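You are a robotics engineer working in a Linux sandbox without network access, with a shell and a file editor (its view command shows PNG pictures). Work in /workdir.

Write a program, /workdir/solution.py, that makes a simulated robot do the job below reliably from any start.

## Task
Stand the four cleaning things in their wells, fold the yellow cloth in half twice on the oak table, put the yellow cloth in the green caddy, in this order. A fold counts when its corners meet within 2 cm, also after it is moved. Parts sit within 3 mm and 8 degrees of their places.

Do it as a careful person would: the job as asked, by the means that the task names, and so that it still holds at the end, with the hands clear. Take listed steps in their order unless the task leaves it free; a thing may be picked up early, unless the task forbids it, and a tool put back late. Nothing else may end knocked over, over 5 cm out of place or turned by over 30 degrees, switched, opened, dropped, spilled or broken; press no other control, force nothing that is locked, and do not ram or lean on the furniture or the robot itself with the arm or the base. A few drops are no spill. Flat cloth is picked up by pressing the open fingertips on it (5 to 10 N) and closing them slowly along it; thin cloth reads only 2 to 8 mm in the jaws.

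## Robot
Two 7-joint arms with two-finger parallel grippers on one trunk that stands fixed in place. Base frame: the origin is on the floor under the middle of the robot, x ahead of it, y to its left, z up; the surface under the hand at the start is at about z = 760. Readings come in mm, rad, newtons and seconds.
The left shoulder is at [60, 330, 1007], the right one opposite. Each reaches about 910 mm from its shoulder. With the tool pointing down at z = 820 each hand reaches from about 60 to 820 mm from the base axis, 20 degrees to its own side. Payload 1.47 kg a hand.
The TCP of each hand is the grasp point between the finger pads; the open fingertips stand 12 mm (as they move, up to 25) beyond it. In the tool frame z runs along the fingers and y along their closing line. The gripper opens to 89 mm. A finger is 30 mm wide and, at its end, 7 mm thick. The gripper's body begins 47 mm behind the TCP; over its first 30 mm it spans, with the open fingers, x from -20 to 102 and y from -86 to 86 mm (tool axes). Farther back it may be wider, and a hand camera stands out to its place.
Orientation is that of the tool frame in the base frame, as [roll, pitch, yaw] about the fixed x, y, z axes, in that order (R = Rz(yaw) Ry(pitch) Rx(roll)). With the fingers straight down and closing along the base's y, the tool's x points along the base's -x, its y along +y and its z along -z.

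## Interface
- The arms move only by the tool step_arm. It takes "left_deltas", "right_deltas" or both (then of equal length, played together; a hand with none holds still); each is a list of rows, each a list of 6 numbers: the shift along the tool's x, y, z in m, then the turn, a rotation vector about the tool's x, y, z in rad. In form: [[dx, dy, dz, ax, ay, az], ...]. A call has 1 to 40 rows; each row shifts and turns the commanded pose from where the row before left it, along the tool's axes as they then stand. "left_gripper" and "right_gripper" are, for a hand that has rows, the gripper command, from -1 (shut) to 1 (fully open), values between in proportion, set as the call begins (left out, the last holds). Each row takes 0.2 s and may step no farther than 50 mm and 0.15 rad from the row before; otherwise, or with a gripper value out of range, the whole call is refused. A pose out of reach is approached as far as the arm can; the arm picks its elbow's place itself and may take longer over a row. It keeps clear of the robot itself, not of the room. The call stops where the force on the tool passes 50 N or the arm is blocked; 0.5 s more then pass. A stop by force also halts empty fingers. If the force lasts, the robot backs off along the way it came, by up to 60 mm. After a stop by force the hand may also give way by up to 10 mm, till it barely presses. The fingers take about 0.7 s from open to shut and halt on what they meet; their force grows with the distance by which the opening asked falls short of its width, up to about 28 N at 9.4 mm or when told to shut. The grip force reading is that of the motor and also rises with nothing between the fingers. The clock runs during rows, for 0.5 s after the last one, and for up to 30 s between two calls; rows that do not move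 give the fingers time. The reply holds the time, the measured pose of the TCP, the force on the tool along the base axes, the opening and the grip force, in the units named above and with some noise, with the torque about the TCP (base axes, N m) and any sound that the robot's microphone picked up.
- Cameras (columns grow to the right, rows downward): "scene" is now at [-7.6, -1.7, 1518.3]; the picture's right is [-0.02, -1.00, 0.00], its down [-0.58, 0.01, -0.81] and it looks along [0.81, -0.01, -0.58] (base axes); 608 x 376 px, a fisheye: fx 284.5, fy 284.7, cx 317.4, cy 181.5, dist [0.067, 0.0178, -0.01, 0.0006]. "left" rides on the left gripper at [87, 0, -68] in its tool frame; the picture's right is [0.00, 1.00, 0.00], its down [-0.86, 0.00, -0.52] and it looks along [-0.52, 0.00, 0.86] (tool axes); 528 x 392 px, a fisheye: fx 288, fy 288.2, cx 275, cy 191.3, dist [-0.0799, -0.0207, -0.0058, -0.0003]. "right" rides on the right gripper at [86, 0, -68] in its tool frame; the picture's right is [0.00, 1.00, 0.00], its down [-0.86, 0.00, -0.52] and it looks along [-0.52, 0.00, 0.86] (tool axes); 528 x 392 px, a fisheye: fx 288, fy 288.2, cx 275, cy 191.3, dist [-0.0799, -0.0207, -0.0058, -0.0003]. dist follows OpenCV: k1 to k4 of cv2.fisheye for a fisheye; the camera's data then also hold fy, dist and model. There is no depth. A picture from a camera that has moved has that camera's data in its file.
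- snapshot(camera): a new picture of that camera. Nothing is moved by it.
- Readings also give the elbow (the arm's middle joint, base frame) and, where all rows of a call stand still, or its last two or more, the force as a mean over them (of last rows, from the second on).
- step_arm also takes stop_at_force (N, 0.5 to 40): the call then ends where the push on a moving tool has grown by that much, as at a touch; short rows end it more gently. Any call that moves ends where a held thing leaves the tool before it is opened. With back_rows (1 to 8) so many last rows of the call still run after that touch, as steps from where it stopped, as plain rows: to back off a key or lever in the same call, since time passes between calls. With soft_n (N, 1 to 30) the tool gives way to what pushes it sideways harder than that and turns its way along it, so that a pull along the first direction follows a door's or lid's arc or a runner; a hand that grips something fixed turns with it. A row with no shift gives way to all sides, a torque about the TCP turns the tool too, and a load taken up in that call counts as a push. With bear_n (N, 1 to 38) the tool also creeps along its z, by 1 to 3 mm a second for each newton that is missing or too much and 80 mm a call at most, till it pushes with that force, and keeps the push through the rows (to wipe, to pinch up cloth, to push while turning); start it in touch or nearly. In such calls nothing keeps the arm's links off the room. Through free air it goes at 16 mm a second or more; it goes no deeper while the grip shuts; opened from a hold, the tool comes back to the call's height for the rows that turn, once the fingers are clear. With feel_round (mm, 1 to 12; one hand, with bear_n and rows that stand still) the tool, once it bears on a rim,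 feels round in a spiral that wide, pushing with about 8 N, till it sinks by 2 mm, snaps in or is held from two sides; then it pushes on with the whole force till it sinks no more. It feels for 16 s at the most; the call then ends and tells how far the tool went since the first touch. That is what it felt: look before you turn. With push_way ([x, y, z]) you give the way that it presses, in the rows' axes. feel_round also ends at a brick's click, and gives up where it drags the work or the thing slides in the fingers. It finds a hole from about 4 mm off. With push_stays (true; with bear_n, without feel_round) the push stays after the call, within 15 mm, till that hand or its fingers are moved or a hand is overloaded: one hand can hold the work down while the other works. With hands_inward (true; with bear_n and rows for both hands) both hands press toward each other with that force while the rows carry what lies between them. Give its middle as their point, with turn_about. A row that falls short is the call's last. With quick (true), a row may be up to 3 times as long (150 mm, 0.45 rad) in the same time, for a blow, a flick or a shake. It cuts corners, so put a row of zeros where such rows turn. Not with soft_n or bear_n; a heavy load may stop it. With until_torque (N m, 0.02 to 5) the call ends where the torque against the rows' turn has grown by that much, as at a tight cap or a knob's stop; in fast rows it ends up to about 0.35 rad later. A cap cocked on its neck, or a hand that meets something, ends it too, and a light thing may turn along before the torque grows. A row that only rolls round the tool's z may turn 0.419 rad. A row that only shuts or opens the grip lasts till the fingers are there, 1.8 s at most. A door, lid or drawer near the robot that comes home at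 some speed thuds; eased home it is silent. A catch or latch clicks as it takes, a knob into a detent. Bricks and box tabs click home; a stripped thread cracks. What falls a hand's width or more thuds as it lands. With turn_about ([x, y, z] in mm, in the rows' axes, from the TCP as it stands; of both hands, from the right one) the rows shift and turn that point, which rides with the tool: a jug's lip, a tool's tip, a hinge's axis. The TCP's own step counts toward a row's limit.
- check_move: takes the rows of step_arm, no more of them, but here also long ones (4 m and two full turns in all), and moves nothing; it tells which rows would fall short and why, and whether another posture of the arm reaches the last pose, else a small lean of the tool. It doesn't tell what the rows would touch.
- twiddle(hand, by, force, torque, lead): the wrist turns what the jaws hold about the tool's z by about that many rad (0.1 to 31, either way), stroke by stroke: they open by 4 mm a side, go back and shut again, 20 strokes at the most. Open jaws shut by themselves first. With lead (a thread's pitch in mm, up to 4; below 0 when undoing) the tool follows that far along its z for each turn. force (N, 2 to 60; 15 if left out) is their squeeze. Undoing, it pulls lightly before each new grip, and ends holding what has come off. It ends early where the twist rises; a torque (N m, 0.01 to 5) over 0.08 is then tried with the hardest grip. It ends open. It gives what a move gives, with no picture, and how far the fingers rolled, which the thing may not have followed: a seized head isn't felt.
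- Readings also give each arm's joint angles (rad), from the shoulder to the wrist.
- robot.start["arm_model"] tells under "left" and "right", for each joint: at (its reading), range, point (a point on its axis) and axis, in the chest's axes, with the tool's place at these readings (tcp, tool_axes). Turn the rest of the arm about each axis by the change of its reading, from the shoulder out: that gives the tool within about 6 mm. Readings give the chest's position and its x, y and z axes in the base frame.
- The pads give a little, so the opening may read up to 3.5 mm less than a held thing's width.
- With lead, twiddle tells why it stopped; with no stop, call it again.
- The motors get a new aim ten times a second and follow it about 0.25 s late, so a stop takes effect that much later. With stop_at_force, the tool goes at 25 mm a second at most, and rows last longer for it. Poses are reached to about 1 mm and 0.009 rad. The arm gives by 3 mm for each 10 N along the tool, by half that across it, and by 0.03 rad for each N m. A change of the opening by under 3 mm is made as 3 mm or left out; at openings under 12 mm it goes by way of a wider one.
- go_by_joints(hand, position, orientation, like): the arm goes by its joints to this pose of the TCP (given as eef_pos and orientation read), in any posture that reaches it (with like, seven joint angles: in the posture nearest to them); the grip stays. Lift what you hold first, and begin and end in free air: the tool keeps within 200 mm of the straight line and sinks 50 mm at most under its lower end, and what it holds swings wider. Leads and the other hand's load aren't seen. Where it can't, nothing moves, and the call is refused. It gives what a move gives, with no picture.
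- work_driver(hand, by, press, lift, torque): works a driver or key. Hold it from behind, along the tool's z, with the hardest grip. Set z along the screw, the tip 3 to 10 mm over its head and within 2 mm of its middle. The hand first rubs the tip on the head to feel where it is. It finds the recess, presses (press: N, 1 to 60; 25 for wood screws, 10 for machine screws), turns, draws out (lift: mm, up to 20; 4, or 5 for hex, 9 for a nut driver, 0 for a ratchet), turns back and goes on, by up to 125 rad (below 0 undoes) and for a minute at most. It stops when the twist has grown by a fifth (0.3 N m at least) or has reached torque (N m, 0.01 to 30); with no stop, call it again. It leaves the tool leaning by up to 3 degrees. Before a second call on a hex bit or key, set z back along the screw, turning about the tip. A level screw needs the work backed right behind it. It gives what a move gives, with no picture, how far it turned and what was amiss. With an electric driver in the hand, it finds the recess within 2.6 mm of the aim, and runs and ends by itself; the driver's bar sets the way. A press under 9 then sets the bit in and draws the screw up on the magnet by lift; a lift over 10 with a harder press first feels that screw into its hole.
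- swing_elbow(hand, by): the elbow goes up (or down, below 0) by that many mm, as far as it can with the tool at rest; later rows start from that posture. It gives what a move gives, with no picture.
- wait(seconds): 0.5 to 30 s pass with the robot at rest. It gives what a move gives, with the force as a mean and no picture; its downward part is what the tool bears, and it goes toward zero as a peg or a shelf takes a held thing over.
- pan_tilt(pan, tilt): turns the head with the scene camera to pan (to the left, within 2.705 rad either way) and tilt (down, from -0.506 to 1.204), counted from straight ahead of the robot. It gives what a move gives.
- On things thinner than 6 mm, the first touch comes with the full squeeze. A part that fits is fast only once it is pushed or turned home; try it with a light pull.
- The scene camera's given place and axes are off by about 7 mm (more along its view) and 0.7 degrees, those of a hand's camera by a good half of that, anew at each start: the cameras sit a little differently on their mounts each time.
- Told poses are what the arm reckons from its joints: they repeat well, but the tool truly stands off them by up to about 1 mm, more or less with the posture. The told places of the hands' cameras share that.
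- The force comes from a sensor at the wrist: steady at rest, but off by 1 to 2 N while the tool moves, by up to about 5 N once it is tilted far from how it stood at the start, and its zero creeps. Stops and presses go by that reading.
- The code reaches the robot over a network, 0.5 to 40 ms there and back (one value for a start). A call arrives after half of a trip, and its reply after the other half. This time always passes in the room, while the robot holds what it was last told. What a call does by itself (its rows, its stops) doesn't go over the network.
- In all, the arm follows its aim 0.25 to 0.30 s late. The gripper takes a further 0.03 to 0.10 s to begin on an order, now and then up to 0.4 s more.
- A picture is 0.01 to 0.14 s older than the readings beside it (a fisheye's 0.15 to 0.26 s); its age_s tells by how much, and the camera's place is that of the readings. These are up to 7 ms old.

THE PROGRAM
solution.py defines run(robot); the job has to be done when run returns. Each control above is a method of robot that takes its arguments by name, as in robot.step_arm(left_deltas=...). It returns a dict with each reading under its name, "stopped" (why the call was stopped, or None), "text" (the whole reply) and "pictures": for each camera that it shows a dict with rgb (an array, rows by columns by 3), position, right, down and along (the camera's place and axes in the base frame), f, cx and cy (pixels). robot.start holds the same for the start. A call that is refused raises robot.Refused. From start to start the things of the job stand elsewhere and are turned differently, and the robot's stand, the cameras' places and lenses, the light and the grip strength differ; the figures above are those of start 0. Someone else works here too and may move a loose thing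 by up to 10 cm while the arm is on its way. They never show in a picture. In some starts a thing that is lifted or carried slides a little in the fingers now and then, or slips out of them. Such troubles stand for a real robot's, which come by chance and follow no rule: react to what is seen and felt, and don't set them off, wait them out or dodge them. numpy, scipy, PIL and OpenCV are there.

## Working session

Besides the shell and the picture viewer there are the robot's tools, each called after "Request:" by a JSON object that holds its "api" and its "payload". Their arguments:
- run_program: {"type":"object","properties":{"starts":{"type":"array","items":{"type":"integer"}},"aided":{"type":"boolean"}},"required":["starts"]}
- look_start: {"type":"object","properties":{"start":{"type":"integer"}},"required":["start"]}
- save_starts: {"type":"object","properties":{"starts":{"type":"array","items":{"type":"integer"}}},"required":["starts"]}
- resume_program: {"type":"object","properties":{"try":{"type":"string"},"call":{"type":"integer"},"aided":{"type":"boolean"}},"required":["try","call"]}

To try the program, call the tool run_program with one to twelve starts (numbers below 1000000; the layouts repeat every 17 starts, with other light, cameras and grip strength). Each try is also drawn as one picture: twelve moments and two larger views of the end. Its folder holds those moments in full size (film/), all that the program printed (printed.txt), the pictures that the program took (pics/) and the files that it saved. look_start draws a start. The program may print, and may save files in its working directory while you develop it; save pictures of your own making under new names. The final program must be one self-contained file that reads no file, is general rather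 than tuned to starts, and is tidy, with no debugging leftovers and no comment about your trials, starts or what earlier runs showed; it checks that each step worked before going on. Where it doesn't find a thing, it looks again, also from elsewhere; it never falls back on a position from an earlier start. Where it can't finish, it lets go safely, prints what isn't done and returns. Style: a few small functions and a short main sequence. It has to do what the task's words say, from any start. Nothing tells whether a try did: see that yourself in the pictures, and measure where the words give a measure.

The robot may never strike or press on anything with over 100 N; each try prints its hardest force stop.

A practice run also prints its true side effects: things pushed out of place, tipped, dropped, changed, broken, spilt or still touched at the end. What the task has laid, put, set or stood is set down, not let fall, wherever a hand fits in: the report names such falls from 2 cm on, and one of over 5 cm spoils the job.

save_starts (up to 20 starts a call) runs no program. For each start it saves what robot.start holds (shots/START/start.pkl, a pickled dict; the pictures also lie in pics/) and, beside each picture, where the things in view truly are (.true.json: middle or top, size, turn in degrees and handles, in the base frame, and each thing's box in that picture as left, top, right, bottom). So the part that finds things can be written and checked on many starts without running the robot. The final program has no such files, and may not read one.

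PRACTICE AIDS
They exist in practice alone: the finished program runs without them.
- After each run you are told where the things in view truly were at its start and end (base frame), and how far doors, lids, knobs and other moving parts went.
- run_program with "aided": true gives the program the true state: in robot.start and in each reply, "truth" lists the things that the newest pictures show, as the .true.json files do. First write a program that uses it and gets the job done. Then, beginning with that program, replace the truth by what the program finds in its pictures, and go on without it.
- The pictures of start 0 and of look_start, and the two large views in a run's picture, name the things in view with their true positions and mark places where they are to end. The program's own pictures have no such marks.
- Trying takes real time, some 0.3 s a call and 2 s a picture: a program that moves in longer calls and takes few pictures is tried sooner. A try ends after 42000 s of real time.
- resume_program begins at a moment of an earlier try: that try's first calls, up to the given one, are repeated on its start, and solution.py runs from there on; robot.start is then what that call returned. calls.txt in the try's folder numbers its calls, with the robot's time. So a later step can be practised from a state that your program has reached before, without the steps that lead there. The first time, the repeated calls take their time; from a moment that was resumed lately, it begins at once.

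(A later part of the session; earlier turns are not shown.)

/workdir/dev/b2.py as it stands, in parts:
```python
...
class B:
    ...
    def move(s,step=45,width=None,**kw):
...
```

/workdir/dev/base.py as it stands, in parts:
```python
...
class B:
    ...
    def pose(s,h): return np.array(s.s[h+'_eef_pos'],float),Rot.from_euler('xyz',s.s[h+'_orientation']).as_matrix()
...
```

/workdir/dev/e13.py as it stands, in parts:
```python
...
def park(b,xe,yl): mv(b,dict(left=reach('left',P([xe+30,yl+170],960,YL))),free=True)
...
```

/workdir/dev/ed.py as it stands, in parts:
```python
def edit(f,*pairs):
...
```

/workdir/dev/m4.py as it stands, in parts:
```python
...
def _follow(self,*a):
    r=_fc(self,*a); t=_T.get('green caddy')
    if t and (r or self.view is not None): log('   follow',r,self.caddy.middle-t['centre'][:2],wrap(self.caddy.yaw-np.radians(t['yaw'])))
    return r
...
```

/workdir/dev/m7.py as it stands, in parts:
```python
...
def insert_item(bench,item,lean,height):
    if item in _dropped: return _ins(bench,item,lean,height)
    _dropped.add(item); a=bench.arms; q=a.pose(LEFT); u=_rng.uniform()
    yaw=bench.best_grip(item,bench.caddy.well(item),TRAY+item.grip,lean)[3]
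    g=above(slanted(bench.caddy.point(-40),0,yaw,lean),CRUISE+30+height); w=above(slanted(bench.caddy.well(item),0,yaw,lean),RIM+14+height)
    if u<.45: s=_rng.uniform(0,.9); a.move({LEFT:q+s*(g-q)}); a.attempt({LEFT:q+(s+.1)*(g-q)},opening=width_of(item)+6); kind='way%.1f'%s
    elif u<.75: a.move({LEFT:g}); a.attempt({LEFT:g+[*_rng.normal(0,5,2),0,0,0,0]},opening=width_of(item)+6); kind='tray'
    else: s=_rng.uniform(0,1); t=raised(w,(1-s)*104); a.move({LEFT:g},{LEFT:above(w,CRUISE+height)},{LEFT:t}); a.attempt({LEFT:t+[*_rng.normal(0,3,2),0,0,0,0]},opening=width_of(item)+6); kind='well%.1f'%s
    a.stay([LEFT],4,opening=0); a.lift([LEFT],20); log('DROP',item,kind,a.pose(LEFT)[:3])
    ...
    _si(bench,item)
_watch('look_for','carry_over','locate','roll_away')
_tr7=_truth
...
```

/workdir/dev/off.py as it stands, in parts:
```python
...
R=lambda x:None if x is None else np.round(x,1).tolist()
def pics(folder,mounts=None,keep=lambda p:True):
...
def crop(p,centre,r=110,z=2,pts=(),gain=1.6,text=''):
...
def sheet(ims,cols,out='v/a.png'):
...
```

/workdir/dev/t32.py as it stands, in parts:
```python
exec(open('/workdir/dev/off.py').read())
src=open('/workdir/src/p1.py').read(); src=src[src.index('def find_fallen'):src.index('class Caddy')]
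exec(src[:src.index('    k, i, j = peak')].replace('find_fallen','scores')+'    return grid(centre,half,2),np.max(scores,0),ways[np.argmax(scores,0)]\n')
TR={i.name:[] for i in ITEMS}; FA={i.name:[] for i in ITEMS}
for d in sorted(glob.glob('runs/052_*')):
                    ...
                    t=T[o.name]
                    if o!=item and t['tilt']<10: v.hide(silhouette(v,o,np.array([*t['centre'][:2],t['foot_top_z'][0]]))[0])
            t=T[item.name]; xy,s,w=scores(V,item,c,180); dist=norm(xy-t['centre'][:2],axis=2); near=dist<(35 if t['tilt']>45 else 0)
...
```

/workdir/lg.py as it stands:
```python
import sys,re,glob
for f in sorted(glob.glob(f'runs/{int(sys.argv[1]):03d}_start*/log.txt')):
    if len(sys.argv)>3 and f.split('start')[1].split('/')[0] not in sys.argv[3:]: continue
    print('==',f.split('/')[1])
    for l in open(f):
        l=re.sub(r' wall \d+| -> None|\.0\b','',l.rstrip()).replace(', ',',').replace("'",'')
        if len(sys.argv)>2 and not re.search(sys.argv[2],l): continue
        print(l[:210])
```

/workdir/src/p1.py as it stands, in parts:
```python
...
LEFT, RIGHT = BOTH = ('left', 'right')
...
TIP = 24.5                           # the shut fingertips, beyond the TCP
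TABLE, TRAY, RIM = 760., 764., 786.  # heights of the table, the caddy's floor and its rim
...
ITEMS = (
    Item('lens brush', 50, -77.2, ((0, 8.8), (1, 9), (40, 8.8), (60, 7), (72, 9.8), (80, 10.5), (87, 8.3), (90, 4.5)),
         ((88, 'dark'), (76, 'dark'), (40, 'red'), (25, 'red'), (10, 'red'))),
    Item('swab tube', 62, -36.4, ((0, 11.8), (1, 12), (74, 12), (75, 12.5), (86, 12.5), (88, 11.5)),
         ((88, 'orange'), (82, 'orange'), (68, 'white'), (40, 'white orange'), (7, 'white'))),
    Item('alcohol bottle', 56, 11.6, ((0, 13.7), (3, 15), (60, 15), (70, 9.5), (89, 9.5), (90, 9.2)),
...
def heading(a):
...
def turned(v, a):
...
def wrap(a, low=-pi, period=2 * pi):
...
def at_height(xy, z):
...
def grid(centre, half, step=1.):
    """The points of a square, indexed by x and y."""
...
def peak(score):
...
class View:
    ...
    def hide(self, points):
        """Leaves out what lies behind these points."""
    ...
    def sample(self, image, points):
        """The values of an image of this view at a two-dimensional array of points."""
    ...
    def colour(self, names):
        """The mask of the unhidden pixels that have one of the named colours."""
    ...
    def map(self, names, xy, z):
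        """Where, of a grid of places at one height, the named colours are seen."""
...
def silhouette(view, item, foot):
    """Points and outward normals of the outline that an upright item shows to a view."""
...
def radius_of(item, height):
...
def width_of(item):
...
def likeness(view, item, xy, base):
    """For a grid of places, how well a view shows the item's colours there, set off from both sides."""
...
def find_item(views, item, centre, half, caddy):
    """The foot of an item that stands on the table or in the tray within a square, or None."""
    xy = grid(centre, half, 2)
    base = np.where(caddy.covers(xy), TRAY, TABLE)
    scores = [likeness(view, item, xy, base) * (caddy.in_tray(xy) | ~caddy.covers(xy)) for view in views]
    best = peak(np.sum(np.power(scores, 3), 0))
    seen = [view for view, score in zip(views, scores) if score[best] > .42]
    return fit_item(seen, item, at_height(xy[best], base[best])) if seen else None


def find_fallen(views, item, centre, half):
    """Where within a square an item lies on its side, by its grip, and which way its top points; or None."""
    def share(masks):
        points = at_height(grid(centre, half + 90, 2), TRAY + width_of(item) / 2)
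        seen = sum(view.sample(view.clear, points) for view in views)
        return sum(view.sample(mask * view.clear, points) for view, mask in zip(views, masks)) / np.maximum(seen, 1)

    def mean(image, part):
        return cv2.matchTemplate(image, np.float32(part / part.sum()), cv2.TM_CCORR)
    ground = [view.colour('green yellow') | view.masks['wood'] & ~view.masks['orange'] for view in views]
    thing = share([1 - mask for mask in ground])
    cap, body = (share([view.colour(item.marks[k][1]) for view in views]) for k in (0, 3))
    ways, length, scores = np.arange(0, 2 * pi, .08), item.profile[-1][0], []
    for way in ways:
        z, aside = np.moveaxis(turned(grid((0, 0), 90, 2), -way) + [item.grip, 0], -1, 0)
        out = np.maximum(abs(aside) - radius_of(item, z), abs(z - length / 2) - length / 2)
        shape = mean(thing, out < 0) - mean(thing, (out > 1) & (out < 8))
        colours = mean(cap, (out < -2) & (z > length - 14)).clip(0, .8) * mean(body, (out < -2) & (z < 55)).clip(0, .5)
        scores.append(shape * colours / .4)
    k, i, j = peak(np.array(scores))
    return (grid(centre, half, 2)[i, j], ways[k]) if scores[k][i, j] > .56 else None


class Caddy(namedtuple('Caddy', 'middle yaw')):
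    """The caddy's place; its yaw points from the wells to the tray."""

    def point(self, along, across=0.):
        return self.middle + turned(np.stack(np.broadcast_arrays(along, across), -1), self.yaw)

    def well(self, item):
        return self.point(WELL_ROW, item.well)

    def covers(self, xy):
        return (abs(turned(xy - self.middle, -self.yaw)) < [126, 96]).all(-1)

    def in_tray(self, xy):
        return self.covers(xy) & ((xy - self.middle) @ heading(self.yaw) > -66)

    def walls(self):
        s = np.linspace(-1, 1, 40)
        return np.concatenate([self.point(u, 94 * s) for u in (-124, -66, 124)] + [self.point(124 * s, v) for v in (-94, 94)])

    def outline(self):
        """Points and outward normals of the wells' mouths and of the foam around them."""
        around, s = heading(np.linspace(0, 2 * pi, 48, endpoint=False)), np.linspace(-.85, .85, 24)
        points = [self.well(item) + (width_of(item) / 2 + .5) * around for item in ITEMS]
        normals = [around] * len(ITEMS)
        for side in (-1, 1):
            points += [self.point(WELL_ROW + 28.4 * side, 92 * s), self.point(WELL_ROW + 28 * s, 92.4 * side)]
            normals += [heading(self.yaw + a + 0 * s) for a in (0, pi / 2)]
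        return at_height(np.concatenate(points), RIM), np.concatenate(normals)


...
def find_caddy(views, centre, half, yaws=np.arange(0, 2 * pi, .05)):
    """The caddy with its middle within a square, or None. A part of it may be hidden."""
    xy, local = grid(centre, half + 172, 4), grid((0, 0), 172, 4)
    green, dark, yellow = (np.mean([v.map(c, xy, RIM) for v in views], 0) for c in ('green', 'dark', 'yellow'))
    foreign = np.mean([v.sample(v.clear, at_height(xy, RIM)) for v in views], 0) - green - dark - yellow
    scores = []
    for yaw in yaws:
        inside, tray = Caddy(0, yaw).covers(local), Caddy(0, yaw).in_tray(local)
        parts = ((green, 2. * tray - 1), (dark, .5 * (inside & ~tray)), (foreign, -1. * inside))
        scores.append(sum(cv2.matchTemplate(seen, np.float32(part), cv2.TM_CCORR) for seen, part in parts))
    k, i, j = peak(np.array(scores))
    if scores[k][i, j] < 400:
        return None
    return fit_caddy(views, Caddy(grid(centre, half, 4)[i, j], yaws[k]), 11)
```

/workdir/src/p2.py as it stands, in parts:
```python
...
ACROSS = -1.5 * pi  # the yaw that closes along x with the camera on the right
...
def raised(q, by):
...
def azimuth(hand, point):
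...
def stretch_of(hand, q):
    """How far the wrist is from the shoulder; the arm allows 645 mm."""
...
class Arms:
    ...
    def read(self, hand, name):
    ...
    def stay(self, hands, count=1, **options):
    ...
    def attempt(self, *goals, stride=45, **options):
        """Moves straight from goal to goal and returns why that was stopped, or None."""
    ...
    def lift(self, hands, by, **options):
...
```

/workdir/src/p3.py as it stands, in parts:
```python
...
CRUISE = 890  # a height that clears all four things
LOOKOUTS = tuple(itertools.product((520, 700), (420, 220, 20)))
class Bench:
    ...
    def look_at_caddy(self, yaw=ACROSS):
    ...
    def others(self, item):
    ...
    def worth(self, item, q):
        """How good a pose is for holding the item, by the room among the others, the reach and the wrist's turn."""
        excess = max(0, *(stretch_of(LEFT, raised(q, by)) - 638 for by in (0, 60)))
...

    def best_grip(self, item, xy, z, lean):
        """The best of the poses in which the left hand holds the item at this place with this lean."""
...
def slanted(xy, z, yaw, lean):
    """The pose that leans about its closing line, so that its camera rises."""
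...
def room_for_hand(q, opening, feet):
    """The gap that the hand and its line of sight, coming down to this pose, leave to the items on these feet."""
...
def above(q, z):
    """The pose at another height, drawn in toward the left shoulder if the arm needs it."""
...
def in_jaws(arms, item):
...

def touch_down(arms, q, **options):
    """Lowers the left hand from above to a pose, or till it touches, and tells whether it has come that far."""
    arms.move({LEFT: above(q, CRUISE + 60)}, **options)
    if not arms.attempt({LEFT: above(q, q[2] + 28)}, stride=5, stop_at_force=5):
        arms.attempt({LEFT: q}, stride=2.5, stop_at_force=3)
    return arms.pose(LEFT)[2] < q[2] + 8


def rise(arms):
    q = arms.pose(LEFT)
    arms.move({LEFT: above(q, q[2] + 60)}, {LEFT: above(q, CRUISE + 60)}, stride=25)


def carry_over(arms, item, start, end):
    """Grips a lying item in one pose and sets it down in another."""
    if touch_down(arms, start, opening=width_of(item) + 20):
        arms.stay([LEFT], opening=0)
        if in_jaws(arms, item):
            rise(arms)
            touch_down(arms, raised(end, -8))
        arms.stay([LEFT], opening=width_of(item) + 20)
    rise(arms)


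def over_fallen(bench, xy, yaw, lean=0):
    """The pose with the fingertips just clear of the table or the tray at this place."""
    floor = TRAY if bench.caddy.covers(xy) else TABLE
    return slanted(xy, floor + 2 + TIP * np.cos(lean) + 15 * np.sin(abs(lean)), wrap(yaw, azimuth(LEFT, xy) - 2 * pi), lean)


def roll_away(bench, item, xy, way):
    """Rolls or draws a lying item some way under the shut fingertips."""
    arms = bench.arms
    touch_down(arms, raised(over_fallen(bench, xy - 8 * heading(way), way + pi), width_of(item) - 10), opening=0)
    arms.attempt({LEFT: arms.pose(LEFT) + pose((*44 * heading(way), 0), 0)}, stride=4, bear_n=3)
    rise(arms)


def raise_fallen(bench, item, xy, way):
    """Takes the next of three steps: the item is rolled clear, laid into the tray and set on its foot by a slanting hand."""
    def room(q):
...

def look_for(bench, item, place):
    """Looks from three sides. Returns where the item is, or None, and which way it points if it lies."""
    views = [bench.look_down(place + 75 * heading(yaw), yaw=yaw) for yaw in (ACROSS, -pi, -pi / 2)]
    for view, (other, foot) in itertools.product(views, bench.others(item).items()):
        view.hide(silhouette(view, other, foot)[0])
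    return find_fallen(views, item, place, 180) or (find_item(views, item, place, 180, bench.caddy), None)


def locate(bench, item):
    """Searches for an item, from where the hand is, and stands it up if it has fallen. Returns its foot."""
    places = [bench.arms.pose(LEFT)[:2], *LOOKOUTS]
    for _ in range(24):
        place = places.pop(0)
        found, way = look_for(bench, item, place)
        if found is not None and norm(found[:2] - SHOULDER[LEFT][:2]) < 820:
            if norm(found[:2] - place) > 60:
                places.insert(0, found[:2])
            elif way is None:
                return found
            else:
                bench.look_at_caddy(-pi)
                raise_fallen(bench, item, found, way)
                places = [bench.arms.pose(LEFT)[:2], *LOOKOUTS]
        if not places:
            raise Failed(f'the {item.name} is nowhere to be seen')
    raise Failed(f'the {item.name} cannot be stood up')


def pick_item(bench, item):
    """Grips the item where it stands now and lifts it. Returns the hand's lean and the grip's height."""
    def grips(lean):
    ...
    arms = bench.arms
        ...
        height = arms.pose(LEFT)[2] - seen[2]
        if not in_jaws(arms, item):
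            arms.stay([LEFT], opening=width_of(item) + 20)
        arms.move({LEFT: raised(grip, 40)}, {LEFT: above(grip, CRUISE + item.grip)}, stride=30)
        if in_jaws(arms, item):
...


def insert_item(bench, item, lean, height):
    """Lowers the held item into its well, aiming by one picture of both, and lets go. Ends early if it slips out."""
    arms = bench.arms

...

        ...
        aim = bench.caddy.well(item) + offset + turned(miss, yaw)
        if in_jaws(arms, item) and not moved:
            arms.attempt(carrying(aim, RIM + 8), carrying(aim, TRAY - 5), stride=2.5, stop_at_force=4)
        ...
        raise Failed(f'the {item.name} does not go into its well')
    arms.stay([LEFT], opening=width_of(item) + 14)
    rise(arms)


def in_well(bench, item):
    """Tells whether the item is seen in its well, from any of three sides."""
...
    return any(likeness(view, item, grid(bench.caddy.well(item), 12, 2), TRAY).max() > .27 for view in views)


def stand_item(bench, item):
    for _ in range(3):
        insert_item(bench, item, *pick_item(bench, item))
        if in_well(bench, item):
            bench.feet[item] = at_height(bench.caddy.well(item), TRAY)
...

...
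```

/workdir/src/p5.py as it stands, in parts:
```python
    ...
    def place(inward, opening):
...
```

```bash
cd /workdir; python lg.py 53 'DROP|XX (carry|locate|roll|look)|^carry_over|^roll_away|^locate|in_well|EXC|SHORT|^look_for' | grep -v 'None,None' | sed -E 's/ t [0-9.]+$//; s/(lens|swab|alcohol|screen) //; s/carry_over/CO/; s/look_for/lf/; s/\.[0-9]+([],])/\1/g' | cut -c1-110 | awk '/^==/{printf "\n%s: ",$2;next}{printf "%s | ",$0}' | cut -c1-2600
```

```text
053_start0: DROP brush way0.3 [591,371,969] | in_well brush -> False T [598,385,805] 0 -82 c 45 | lf brush -> [[595,383,760],None] T [598,385,805] 0 -82 c 63 | lf brush -> [[596,383,760],None] T [598,385,805] 0 -82 c 72 | locate brush -> [596,383,760] T [598,385,805] 0 -82 c 72 | in_well brush -> True T [476,337,809] 0 -35 c 91 | DROP tube way0.7 [602,324,994] | in_well tube -> False T [593,350,798] 89 80 c 111 | lf tube -> [[544,379,760],None] T [593,350,798] 89 80 c 156 | lf tube -> [[850,112,760],None] T [593,350,798] 89 80 c 174 | XX locate Failed(the tube is nowhere to be seen) line [646] l[747,-146,1073] F[-0,-0,-0] w0 r[540,-560,1000] F | 
053_start11: DROP spray way0.7 [571,192,1010] | in_well spray -> False T [511,249,799] 72 -145 c 45 | lf spray -> [[500,264],2] T [511,249,799] 72 -145 c 54 | lf spray -> [[502,258],2] T [511,249,799] 72 -145 c 63 | roll_away spray T [492,211,789] 82 47 c 70 | lf spray -> [[484,222],2] T [492,211,789] 82 47 c 79 | CO spray T [492,211,789] 82 47 c 86 | lf spray -> [[479,222],2] T [492,211,789] 82 47 c 95 | roll_away spray T [509,203,782] 90 44 c 103 | lf spray -> [[495,216],2] T [509,203,782] 90 44 c 112 | CO spray T [577,194,782] 90 75 c 125 | lf spray -> [[560,198],2] T [577,194,782] 90 75 c 134 | CO spray T [548,201,822] 0 109 c 147 | lf spray -> [[548,199,764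],None] T [548,201,822] 0 109 c 156 | locate spray -> [548,199,764] T [548,201,822] 0 109 c 156 | in_well spray -> True T [552,50,822] 0 92 c 175 | DROP bottle tray [587,123,995] | in_well bottle -> False T [692,-19,775] 90 152 c 195 | lf bottle -> [[684,-32],4] T [692,-19,775] 90 152 c 258 |    SHORT {left: [559,198,950,-6,-0,0]} {left: [564,185,950,-6,-0,0]} [[-2,-0,3,1,0,1,-3]] t: 491.5 | XX CO Failed(a place is out of reach) line [582,565,1324,433] l[564,185,950] F[0,-0,-1] w29.2 r[539,-560,999]  | XX locate Failed(a place is out of reach) line [643,617,582,565,1324,433] l[564,185,950] F[0,-0,-1] w29.2 r[53 | 
053_start12: DROP brush way0 [654,191,962] | in_well brush -> False T [550,1067,10] 89 177 c 46 | XX locate Failed(the brush is nowhere to be seen) line [646] l[746,-148,1072] F[0,0,-0] w0 r[539,-560,999] F[0 | 
053_start14: DROP brush well0.9 [650,84,882] | in_well brush -> False T [629,133,770] 89 -106 c 45 | lf brush -> [[624,136],2] T [629,133,770] 89 -106 c 72 | lf brush -> [[624,136],2] T [629,133,770] 89 -106 c 81 | CO brush T [520,4,774] 89 -126 c 94 | lf brush -> [[517,8],2] T [520,4,774] 89 -126 c 103 | CO brush T [498,19,809] 0 -173 c 116 | lf brush -> [[499,19,764],None] T [498,19,809] 0 -173 c 125 | locate brush -> [499,19,764] T [498,19,809] 0 -173 c 125 | in_well brush -> True T [649,83,809] 0 -161 c 152 | DROP tube well0.3 [648,46,951] | in_well tube -> False T [447,-13,776] 90 178 c 172 | lf tube -> [[448,-30],4] T [447,-13,776] 90 178 c 181 | lf tube -> [[448,-32],4] T [447,-13,776] 90 178 c 190 | roll_away tube T [446,-12,776] 90 178 c 198 | lf tube -> [[447,-31],4] T [446,-12,776] 90 178 c 207 | roll_away tube T [472,-12,776] 90 -1 c 215 | lf tube -> [[473,-29],4] T [472,-12,776] 90 -1 c 224 | CO tube T [529,-5,776] 90 -126 c 237 | lf tube ->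 [[512,4],2] T [525,-10,776] 90 -126 c 246 | CO tube T [577,40,776] 90 -169 c 260 |    SHORT {left: [521,-133,1030,-1,0,0]} {left: [379,11,1013,-3,0,0]} [[-1,-1,1,1,-1,-1,3]] t: 501.7 | XX lf Failed(a place is out of reach) line [624,496,1324,433] l[379,11,1013] F[-0,-0,0] w0 r[540,-559,1000] F[ | XX locate Failed(a place is out of reach) line [635,624,496,1324,433] l[379,11,1013] F[-0,-0,0] w0 r[540,-559, | 
053_start2: DROP brush way0.5 [683,150,976] | in_well brush -> False T [702,195,770] 89 -24 c 45 | lf brush -> [[700,194],1] T [702,195,770] 89 -24 c 72 | lf brush -> [[704,198],1] T [702,195,770] 89 -24 c 81 | CO brush T [583,-25,774] 89 54 c 94 | lf brush -> [[580,-24],2] T [583,-25,774] 89 54 c 103 | CO brush T [587,-3,809] 0 -57 c 116 | lf brush -> [[587,-4,764],None] T [587,-3,809] 0 -57 c 125 | locate brush -> [587,-4,764] T [587,-3,809] 0 -57 c 125 | in_well brush -> True T [540,128,809] 0 -75 c 144 | DROP tube way0.2 [686,210,981] | in_well tube -> False T [666,213,772] 90 149 c 164 | lf tube -> [[656,198],4] T [666,213,772] 90 149 c 191 | lf tube -> [[656,196],4] T [666,213,772] 90 149 c 200 | CO tube T [600,-27,776] 90 74 c 213 | lf tube -> [[583,-22],2] T [600,-27,776] 90 74 c 222 | CO tube T [593,54,788] 72 3 c 236 | lf tube -> [[596,74,764],None] T [593,54,788] 72 3 c 245 | lf tube -> [[593,48,764],None] T [593,54,788] 72 3 c 254 | locate tube -> [593,48,764] T [593,54,788] 72 3 c 254 | lf tube -> [[594,60,764],None] T [593,54,788] 72 3 c 266 | locate tube -> [594,60,764] T [593,54,788] 72 3 c 266 | lf tube -> [[594,62,764],None] T [593,54,788] 72 3 c 278 | locate tube -> [594,62,764] T [593,54,788] 72 3 c 278 | lf tube -> [[594,62,764],None] T [593,54,788] 72 3 c 290 | locate tube -> [594,62,764] T [593,54,788] 72 3 c 290 | lf tube -> [[594,62,764],None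] T [593,54,788] 72 3 c 302 | locate tube -> [594,62,764] T [593,54,788] 72 3 c 302 | lf tube -> [[594,61,764],None] T [593,54,788] 72 3 c 314 | locate tube -> [594,61,764] T [593,54,788] 72 3 c 314 | 
053_start4: DROP brush way0.3 [589,305,972] | in_well brush -> False T [609,237,770] 89 -171 c 46 | lf brush -> [[610,231],4] T [609,237,770] 89 -171 c 55 | lf brush -> [[610,231],4] T [609,237,770] 89 -171 c 64 | roll_away brush T [610,245,770] 89 -171 c 72 | lf brush -> [[610,238],4] T [610,245,770] 89 -171 c 81 | roll_away brush T [610,246,770] 89 -172 c 89 | lf brush -> [[612,240],4] T [610,246,770] 89 -172 c 98 | roll_away brush T [611,251,770] 89 -172 c 106 | lf brush -> [[613,244],4] T [611,251,770] 89 -172 c 115 | roll_away brush T [613,260,770] 89 -172 c 123 | lf brush -> [[613,254],4] T [613,260,770] 89 -172 c 132 | roll_away brush T [613,263,770] 89 -172 c 140 | lf brush -> [[614,256],4] T [613,263,770] 89 -172 c 149 | roll_away brush T [612,264,770] 89 -172 c 157 | lf brush -> [[612,257],4] T [612,264,770] 89 -172 c 166 | CO brush T [455,111,774] 89 64 c 179 | lf brush -> [[451,112],2] T [455,111,774] 89 64 c 188 | CO brush T [459,98,774] 89 61 c 202 | lf brush -> [[455,100],2] T [459,98,774] 89 61 c 211 | CO brush T [437,130,809] 0 29 c 224 | lf brush -> [[438,129,764],None] T [437,130,809] 0 29 c 233 | locate brush -> [438,129,764] T [437,130,809] 0 29 c 233 | in_well brush -> True T [378,255,809] 0 17 c 252 | DROP tube well0 [417,249,986] | in_well tube -> False T [356,349,772] 90 -112 c 272 | lf tube -> [[391,343,760],None] T [356,349,772] 90 -112 c 290 | lf tube -> [[358,359,760],None] T [356,349,772] 90 -112 c 299 | locate tube -> [358,359,760] T [356,349,772] 90 -112 c 299 | lf tube -> [[357,360,760],None] T [356,349,772] 90 -112 c 325 | locate tube -> [357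,360,760] T [356,349,772] 90 -112 c 325 | 
053_start7: DROP brush tray [600,93,990] | in_well brush -> False T [602,89,809] 0 -22 c 45 | lf brush -> [[602,89,764],None] T [602,89,809] 0 -22 c 54 | lf brush -> [[602,89,764],None] T [602,89,809] 0 -22 c 63 | locate brush -> [602,89,764] T [602,89,809] 0 -22 c 63 | in_well brush -> True T [526,149,809] 0 -20 c 82 | DROP tube tray [598,89,1001] | in_well tube -> False T [617,-1,776] 90 -169 c 102 | lf tube -> [[620,-21],4] T [617,-1,776] 90 -169 c 111 | CO tube T [615,10,776] 90 86 c 124 | lf tube -> [[597,11],3] T [615,10,776] 90 86 c 133 | CO tube T [595,26,808] 0 35 c 146 | lf tube -> [[595,25,764],None] T [595,26,808] 0 35 c 155 | locate tube -> [595,25,764] T [595,26,808] 0 35 c 155 | in_well tube -> True T [567,147,808] 0 71 c 174 | DROP bottle way0.5 [589,171,985] | in_well bottle -> False T [636,235,775] 90 -21 c 194 | lf bottle -> [[779,-90,760],None] T [636,235,775] 90 -21 c 203 | lf bottle -> [[644,252],1] T [636,235,775] 90 -21 c 212 | lf bottle -> [[642,248],1] T [636,235,775] 90 -21 c 221 | roll_away bottle T [636,235,775] 90 -21 c 228 | lf bottle -> [[642,246],1] T [636,235,775] 90 -21 c 237 | roll_away bottle T [639,276,775] 90 -20 c 245 | lf bottle -> [[643,288],1] T [639,276,775] 90 -20 c 254 | roll_away bottle T [637,319,775] 90 -19 c 262 | lf bottle -> [[640,330],1] T [637,319,775] 90 -19 c 271 | CO bottle T [609,7,779] 90 75 c 284 | lf bottle -> [[598,9],2] T [609,7,779] 90 75 c 293 | CO bottle T [601,24,809] 0 47 c 306 | lf bottle -> [[601,24,764],None] T [601,24,809] 0 47 c 315 | locate bottle -> [601,24,764] T [601,24,809] 0 47 c 315 | in_well bottle -> True T [615,143,809] 0 49 c 334 | lf spray -> [[695,330],1] T [698,309,777] 91 -174 c 346 | lf spray -> [[695,330],1] T [698,309,777] 91 -174 c 355 |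 CO spray T [618,4,781] 91 -103 c 368 | lf spray -> [[600,9],2] T [618,4,781] 91 -103 c 377 | CO spray T [599,19,822] 0 -165 c 390 | lf spray -> [[599,19,764],None] T [599,19,822] 0 -165 c 399 | locate spray -> [599,19,764] T [599,19,822] 0 -165 c 399 | DROP spray way0.3 [600,49,1000] | in_well spray -> False T [599,43,822] 0 -158 c 419 | lf spray -> [[599,43,764],None] T [599,43,822] 0 -158 c 428 | lf spray -> [[599,42,764],None] T [599,43,822] 0 -158 c 437 | locate spray -> [599,42,764] T [599,43,822] 0 -158 c 437 | in_well spray -> True T [670,140,822] 0 -121 c 456 | 
053_start9: DROP brush way0.1 [707,340,967] | in_well brush -> False T [690,292,770] 89 -61 c 45 | lf brush -> [[686,290],3] T [690,292,770] 89 -61 c 63 | lf brush -> [[686,290],3] T [690,292,770] 89 -61 c 72 | CO brush T [584,46,774] 89 -120 c 85 | lf brush -> [[580,49],2] T [584,46,774] 89 -120 c 94 | CO brush T [574,67,809] 0 165 c 107 | lf brush -> [[575,67,764],None] T [574,67,809] 0 165 c 116 | locate brush -> [575,67,764] T [574,67,809] 0 165 c 116 | in_well brush -> True T [537,198,809] 0 133 c 135 | DROP tube well1 [575,189,884] | in_well tube -> True T [589,118,962] 23 -35 c 152 | DROP bottle well0.5 [627,178,930] | in_well bottle -> False T [658,44,779] 90 -15 c 172 | lf bottle -> [[657,31],4] T [658,44,779] 90 -15 c 181 | roll_away bottle T [638,45,778] 91 -18 c 189 | lf bottle -> [[633,33],4] T [638,45,778] 91 -18 c 198 | CO bottle T [638,45,778] 91 -18 c 205 | lf bottle -> [[634,34],4] T [638,45,778] 91 -18 c 214 | CO bottle T [638,45,778] 91 -18 c 221 | lf bottle -> [[634,34],4] T [638,45,778] 91 -18 c 230 | CO bottle T [638,45,778] 91 -18 c 237 | lf bottle -> [[634,33],4] T [638,45,778] 91 -18 c 246 | CO bottle T [638,45,778] 91 -18 c 253 | lf bottle -> [[635,34],4] T [638,45,778] 91 -18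 c 262 | CO bottle T [638,45,778] 91 -18 c 269 | lf bottle -> [[633,33],4] T [638,45,778] 91 -18 c 278 | CO bottle T [638,44,778] 91 -18 c 285 | lf bottle -> [[635,33],4] T [638,44,778] 91 -18 c 294 | CO bottle T [638,44,778] 91 -18 c 301 | lf bottle -> [[634,33],4] T [638,44,778] 91 -18 c 310 | CO bottle T [638,44,778] 91 -18 c 317 | lf bottle -> [[634,32],4] T [638,44,778] 91 -18 c 326 | CO bottle T [638,44,778] 91 -18 c 333 | lf bottle -> [[634,32],4] T [638,44,778] 91 -18 c 342 | CO bottle T [638,44,778] 91 -18 c 349 | lf bottle -> [[633,33],4] T [638,44,778] 91 -18 c 358 | CO bottle T [638,44,778] 91 -18 c 365 | lf bottle -> [[634,32],4] T [638,44,778] 91 -18 c 374 | CO bottle T [638,44,778] 91 -18 c 381 | lf bottle -> [[634,33],4] T [638,44,778] 91 -18 c 390 | CO bottle T [638,44,778] 91 -18 c 397 | lf bottle -> [[634,32],4] T [638,44,778] 91 -18 c 406 | CO bottle T [638,44,778] 91 -18 c 413 | lf bottle -> [[634,33],4] T [638,44,778] 91 -18 c 422 | CO bottle T [638,44,778] 91 -18 c 429 | lf bottle -> [[634,32],4] T [638,44,778] 91 -18 c 438 | CO bottle T [638,44,778] 91 -18 c 445 | lf bottle -> [[635,33],4] T [638,44,778] 91 -18 c 454 | CO bottle T [638,44,778] 91 -18 c 461 | lf bottle -> [[635,34],4] T [638,44,778] 91 -18 c 470 | CO bottle T [638,44,778] 91 -18 c 477 | lf bottle -> [[634,33],4] T [638,44,778] 91 -18 c 486 | CO bottle T [638,44,778] 
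```

```bash
cd /workdir && for x in "14 246 261" "2 222 237" "4 188 203" "9 198 206" "4 64 73"; do set -- $x; echo "== $1"; awk -v a=$2 -v b=$3 '{if(match($0,/ c [0-9]+/)){c=substr($0,RSTART+3,RLENGTH-3)+0} ; if($2=="call")c=$3+0; if(c>=a&&c<=b)print}' runs/053_start$1/log.txt | sed -E 's/stopped in row/row/; s/the force on the tool changed.*now l/touch/' | cut -c1-170; done; grep SHORT runs/053_start1[14]/log.txt | cut -c1-260
```

```text
== 14
look_for swab tube -> [[512.2, 4.9], 2.48] T [525.0, -10.0, 776.0] 90 -126.0 c 246 t 462.0
   shut 23.6 28.1
carry_over swab tube -> None T [577.0, 40.0, 776.0] 90 -169.0 c 260 t 490.0
   SHORT {'left': [521.0, -133.1, 1030.2, -1.6, 0.3, 0.2]} {'left': [379.7, 11.0, 1013.9, -3.1, 0.4, 0.0]} [[-1.39, -1.37, 1.03, 1.78, -1.86, -1.65, 3.06]] t: 501.7
left_eef_pos: [379.7, 11.0, 1013.9]
left_orientation: [3.121, -0.391, 0.066]
left_contact_force: [-0.9, -0.1, 0.5]
left_torque: [0.01, -0.1, 0.01]
left_grip_width: 0.0
left_gripper_force: 14.
   CHECK left hand would fall short: row 1, 2, 3, 4, 5, 6, 7, 8, 9, 10, 11, 12, 13 (row 1: joint 6, 7 at its end (1 is at the shoulder); short by 15.0 mm and 0.105 rad; a
== 2
look_for swab tube -> [[583.8, -22.5], 2.88] T [600.0, -27.0, 776.0] 90 74.0 c 222 t 400.7
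   shut 24.2 28.5
   ! call 231 [] row 16 (left hand): the held thing left the tool; the commanded pose is now the measured one l[580.7, -21.5, 949.8] F[-1.9, 0.8, -2.3] w0.0 
carry_over swab tube -> None T [593.0, 54.0, 788.0] 72 3.0 c 236 t 434.5
== 4
look_for lens brush -> [[451.2, 112.2], 2.64] T [455.0, 111.0, 774.0] 89 64.0 c 188 t 391.5
   shut 18.1 28.1
   ! call 196 [] row 5 (left hand): the held thing left the tool; the commanded pose is now the measured one l[451.4, 112.2, 877.8] F[-0.2, -0.1, -0.1] w0.0 
   ! call 200 ['stop_at_force'] row 12 (left hand): touch l[453.8, 120.8, 807.7] F[0.0, 0.5, 2.1] w0.0 
carry_over lens brush -> None T [459.0, 98.0, 774.0] 89 61.0 c 202 t 426.9
== 9
look_for alcohol bottle -> [[633.6, 33.3], 4.4] T [638.0, 45.0, 778.0] 91 -18.0 c 198 t 353.3
   ! call 204 ['stop_at_force'] row 9 (left hand): touch l[634.5, 33.3, 800.9] F[-0.2, 0.3, 0.8] w50.1 
carry_over alcohol bottle -> None T [638.0, 45.0, 778.0] 91 -18.0 c 205 t 372.5
== 4
look_for lens brush -> [[610.3, 231.9], 4.8] T [609.0, 237.0, 770.0] 89 -171.0 c 64 t 115.4
   ! call 70 ['stop_at_force'] row 10 (left hand): touch l[610.8, 224.2, 803.9] F[0.4, -0.1, 0.7] w0.0 
roll_away lens brush -> None T [610.0, 245.0, 770.0] 89 -171.0 c 72 t 137.2
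runs/053_start11/log.txt:   SHORT {'left': [559.3, 198.9, 950.0, -6.5, -0.5, 0.1]} {'left': [564.7, 185.0, 950.0, -6.4, -0.5, 0.1]} [[-2.82, -0.65, 3.05, 1.16, 0.07, 1.81, -3.06]] t: 491.5
runs/053_start14/log.txt:   SHORT {'left': [521.0, -133.1, 1030.2, -1.6, 0.3, 0.2]} {'left': [379.7, 11.0, 1013.9, -3.1, 0.4, 0.0]} [[-1.39, -1.37, 1.03, 1.78, -1.86, -1.65, 3.06]] t: 501.7
```

```bash
cd /workdir && python - <<'E'
exec(open('dev/ed.py').read())
p=open('src/p1.py').read()
a=p.index('def find_fallen'); b=p.index('class Caddy')
p=p[:a]+'''def lying_parts(item, way):
    """Weights, on a grid around a lying item's grip, for its shape against its surroundings, its cap and its body."""
    length = item.profile[-1][0]
    z, aside = np.moveaxis(turned(grid((0, 0), 90, 2), -way) + [item.grip, 0], -1, 0)
    out = np.maximum(abs(aside) - radius_of(item, z), abs(z - length / 2) - length / 2)
    inside, around, cap, body = (np.float32(part / part.sum()) for part in (
        out < 0, (out > 1) & (out < 8), (out < -2) & (z > length - 14), (out < -2) & (z < 55)))
    return inside - around, cap, body


def find_fallen(views, item, centre, half, caddy):
    """Where within a square an item lies on its side, by its grip, and which way its top points; or None."""
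    def share(masks, points):
        seen = sum(view.sample(view.clear, points) for view in views)
        return sum(view.sample(mask * view.clear, points) for view, mask in zip(views, masks)) / np.maximum(seen, 1)
    things = [1 - (view.colour('green yellow') | view.masks['wood'] & ~view.masks['orange']) for view in views]
    dark, cap, body = ([view.colour(names) for view in views] for names in ('dark', item.marks[0][1], item.marks[3][1]))
    xy, ways, scores = grid(centre, half + 90, 2), np.arange(0, 2 * pi, .08), 0
    for base in (TRAY, RIM - 4):
        points = at_height(xy, base + width_of(item) / 2)
        images = share(things, points) - share(dark, points) * caddy.on_foam(xy), share(cap, points), share(body, points)
        fits = np.array([[cv2.matchTemplate(*pair, cv2.TM_CCORR) for pair in zip(images, lying_parts(item, way))] for way in ways])
        scores = np.maximum(scores, fits[:, 0] * (fits[:, 1] / .8).clip(0, 1) * (fits[:, 2] / .5).clip(0, 1))
    k, i, j = peak(scores)
    return (grid(centre, half, 2)[i, j], ways[k]) if scores[k, i, j] > .56 else None


'''+p[b:]
open('src/p1.py','w').write(p)
edit('src/p1.py',('''    def in_tray(self, xy):
        return self.covers(xy) & ((xy - self.middle) @ heading(self.yaw) > -66)
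''','''    def on_foam(self, xy):
        return self.covers(xy) & ((xy - self.middle) @ heading(self.yaw) < -66)
'''),
("(caddy.in_tray(xy) | ~caddy.covers(xy))","~caddy.on_foam(xy)"),
('''        inside, tray = Caddy(0, yaw).covers(local), Caddy(0, yaw).in_tray(local)
        parts = ((green, 2. * tray - 1), (dark, .5 * (inside & ~tray)), (foreign, -1. * inside))
''','''        inside, foam = Caddy(0, yaw).covers(local), Caddy(0, yaw).on_foam(local)
        parts = ((green, 2. * (inside & ~foam) - 1), (dark, .5 * foam), (foreign, -1. * inside))
'''))
p=open('src/p3.py').read()
a=p.index('def touch_down'); b=p.index('def look_for')
p=p[:a]+'''def touch_down(arms, q, **options):
    """Lowers the left hand from above till it touches, and tells whether that is at this pose."""
    arms.move({LEFT: above(q, CRUISE + 60)}, **options)
    if not arms.attempt({LEFT: above(q, q[2] + 28)}, stride=5, stop_at_force=5):
        arms.attempt({LEFT: raised(q, -8)}, stride=2.5, stop_at_force=3)
    return arms.pose(LEFT)[2] < q[2] + 8


def rise(arms):
    q = arms.pose(LEFT)
    arms.move({LEFT: above(q, q[2] + 60)}, {LEFT: above(q, CRUISE + 60)}, stride=25)


def carry_over(arms, item, start, end):
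    """Grips a lying item in one pose and sets it down in another."""
    if touch_down(arms, start, opening=width_of(item) + 20):
        arms.stay([LEFT], opening=0)
        if in_jaws(arms, item):
            rise(arms)
            touch_down(arms, end)
        arms.stay([LEFT], opening=width_of(item) + 20)
    rise(arms)


def over_fallen(bench, xy, yaw, lean=0):
    """The pose with the fingertips on the table or the tray's floor at this place."""
    floor = TRAY if bench.caddy.covers(xy) else TABLE
    return slanted(xy, floor + TIP * np.cos(lean) + 15 * np.sin(abs(lean)), wrap(yaw, azimuth(LEFT, xy) - 2 * pi), lean)


def raise_fallen(bench, item, xy, way):
    """Takes the next of three steps: the item is rolled clear, laid into the tray and set on its foot by a slanting hand."""
    def room(q):
        walls = abs(turned(bench.caddy.walls() - q[:2], -q[3])) - [17, width_of(item) / 2 + 19]
        return min(bench.worth(item, q), walls.max(1).min()) - 8 * norm(q[4:])

    def transfer(xy):
        options = [(over_fallen(bench, xy, way + flip, lean), over_fallen(bench, tray, ready + flip, lean))
                   for flip in (0, pi) for lean in (0, .25, -.25, .5)]
        return max(((min(map(room, poses)), poses) for poses in options), key=lambda option: option[0])

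    def rolling(toward):
        return [raised(over_fallen(bench, xy + on * heading(toward), toward + pi), width_of(item) - 4) for on in (-8, 30)]

    def gain(toward):
        return transfer(xy + 25 * heading(toward))[0] + min(5, *(bench.worth(item, q) for q in rolling(toward)))
    arms, tray = bench.arms, bench.caddy.point(40)
    ready = max(azimuth(LEFT, tray) - pi + np.array([-1.5, -1.1, -.7, .7, 1.1, 1.5]),
                key=lambda yaw: bench.worth(item, over_fallen(bench, tray, yaw, 1)) + yaw / 2)
    gap, poses = transfer(xy)
    if norm(xy - tray) < 25 and abs(wrap(way - ready)) < .3:
        carry_over(arms, item, over_fallen(bench, xy, way, 1), bench.best_grip(item, tray, TRAY + item.grip, 1 - pi / 2))
        arms.park(LEFT)
    elif gap > -3:
        carry_over(arms, item, *poses)
    else:
        start, end = rolling(max(np.arange(0, 2 * pi, .4), key=gain))
        touch_down(arms, start, opening=0)
        arms.attempt({LEFT: raised(end, arms.pose(LEFT)[2] - end[2])}, stride=4, bear_n=6)
        rise(arms)


'''+p[b:]
open('src/p3.py','w').write(p)
edit('src/p3.py',("find_fallen(views, item, place, 180)","find_fallen(views, item, place, 180, bench.caddy)"),
('''        excess = max(0, *(stretch_of(LEFT, raised(q, by)) - 638 for by in (0, 60)))
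        return room_for_hand(q, width_of(item) + 20, self.others(item)) - 3 * excess - 2 * abs(q[3] + pi - azimuth(LEFT, q))
''','''        turn = abs(q[3] + pi - azimuth(LEFT, q))
        excess = max(0, 100 * (turn - 2.8), *(stretch_of(LEFT, raised(q, by)) - 638 for by in (0, 60)))
        return room_for_hand(q, width_of(item) + 20, self.others(item)) - 3 * excess - 2 * turn
'''),
('''                places = [bench.arms.pose(LEFT)[:2], *LOOKOUTS]
        if not places''','''                places = [found, bench.caddy.point(40), *LOOKOUTS]
        if not places'''),
('''and lets go. Ends early if it slips out."""''','''and lets go. Tells whether that worked."""'''),
('''        if not in_jaws(arms, item):
            return
''','''        if arms.read(LEFT, 'grip_width') < 10:
            return False
'''),
("        if in_jaws(arms, item) and not moved:","        if arms.read(LEFT, 'grip_width') > 10 and not moved:"),
('''    arms.stay([LEFT], opening=width_of(item) + 14)
    rise(arms)
''','''    arms.stay([LEFT], opening=width_of(item) + 14)
    rise(arms)
    return True
'''),
('''def in_well(bench, item):
    """Tells whether the item is seen in its well, from any of three sides."""
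    views = (bench.look_at_caddy(yaw) for yaw in (-pi, ACROSS, -pi / 2))
    return any(likeness(view, item, grid(bench.caddy.well(item), 12, 2), TRAY).max() > .27 for view in views)
''','''def in_well(bench, item, enough):
    """Tells whether the item is seen in its well from any, or all, of three sides."""
    views = (bench.look_at_caddy(yaw) for yaw in (-pi, ACROSS, -pi / 2))
    return enough(likeness(view, item, grid(bench.caddy.well(item), 12, 2), TRAY).max() > .27 for view in views)
'''),
('''        insert_item(bench, item, *pick_item(bench, item))
        if in_well(bench, item):''','''        seated = insert_item(bench, item, *pick_item(bench, item))
        if in_well(bench, item, any if seated else all):'''))
edit('dev/m7.py',("'roll_away'","'raise_fallen'"),("opening=width_of(item)+6); kind='well%.1f'%s","opening=width_of(item)+8); a.lift([LEFT],60); kind='well%.1f'%s"))
E
cat > dev/t35.py <<'E'
exec(open('/workdir/dev/off.py').read())
src=open('/workdir/src/p1.py').read(); src=src[src.index('def find_fallen'):src.index('class Caddy')]
exec(src[:src.index('    k, i, j = peak')].replace('find_fallen','scores')+'    return grid(centre,half,2),np.max(scores,0),ways[np.argmax(scores,0)]\n')
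ims=[]
for s,lo,hi,name in ((0,112,160,'swab tube'),(2,237,255,'swab tube'),(4,273,300,'swab tube'),(11,196,260,'alcohol bottle'),(14,46,73,'lens brush')):
    P=pics(f'runs/053_start{s}',keep=lambda p:'look_for' in p['where'] and lo<=p['call']<=hi); item=[i for i in ITEMS if i.name==name][0]; best=None
    for k in range(0,len(P),3):
        Q=P[k:k+3]; T=Q[-1]['truth']; V=[p['view'] for p in Q]; c=(V[0].place[:2]+V[2].place[:2])/2; t=T[name]
        if norm(t['centre'][:2]-c)>170: continue
        for v in V:
            for o in ITEMS:
                if o!=item and T[o.name]['tilt']<10: v.hide(silhouette(v,o,np.array([*T[o.name]['centre'][:2],T[o.name]['foot_top_z'][0]]))[0])
        cd=Caddy(np.array(T['green caddy']['centre'][:2]),np.radians(T['green caddy']['yaw']))
        xy,sc,w=scores(V,item,c,180,cd); near=norm(xy-t['centre'][:2],axis=2)<35
        print(s,Q[-1]['call'],R(c),t['centre'],'true %.2f false %.2f'%((sc*near).max(),(sc*~near).max()),R(xy[peak(sc*~near)]))
        if best is None or norm(t['centre'][:2]-c)<best[0]: best=(norm(t['centre'][:2]-c),Q)
    if best: ims+=[crop(p,t['centre'],70,2) for p in best[1]]
sheet(ims,6)
E
time python dev/t35.py
```

```text
0 120 [556.3, 191.2] [593.0, 350.0, 798.0] true 0.70 false 0.12 [628.3, 353.2]
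0 129 [519.7, 420.5] [593.0, 350.0, 798.0] true 0.77 false 0.16 [627.7, 340.5]
0 138 [519.6, 219.0] [593.0, 350.0, 798.0] true 0.76 false 0.15 [431.6, 97.0]
0 156 [700.4, 416.6] [593.0, 350.0, 798.0] true 0.71 false 0.42 [556.4, 350.6]Traceback (most recent call last):
  File "/workdir/dev/t35.py", line 8, in <module>
    Q=P[k:k+3]; T=Q[-1]['truth']; V=[p['view'] for p in Q]; c=(V[0].place[:2]+V[2].place[:2])/2; t=T[name]
                                                                              ~^^^
IndexError: list index out of range

real	0m3.604s
user	0m3.510s
sys	0m0.191s
```

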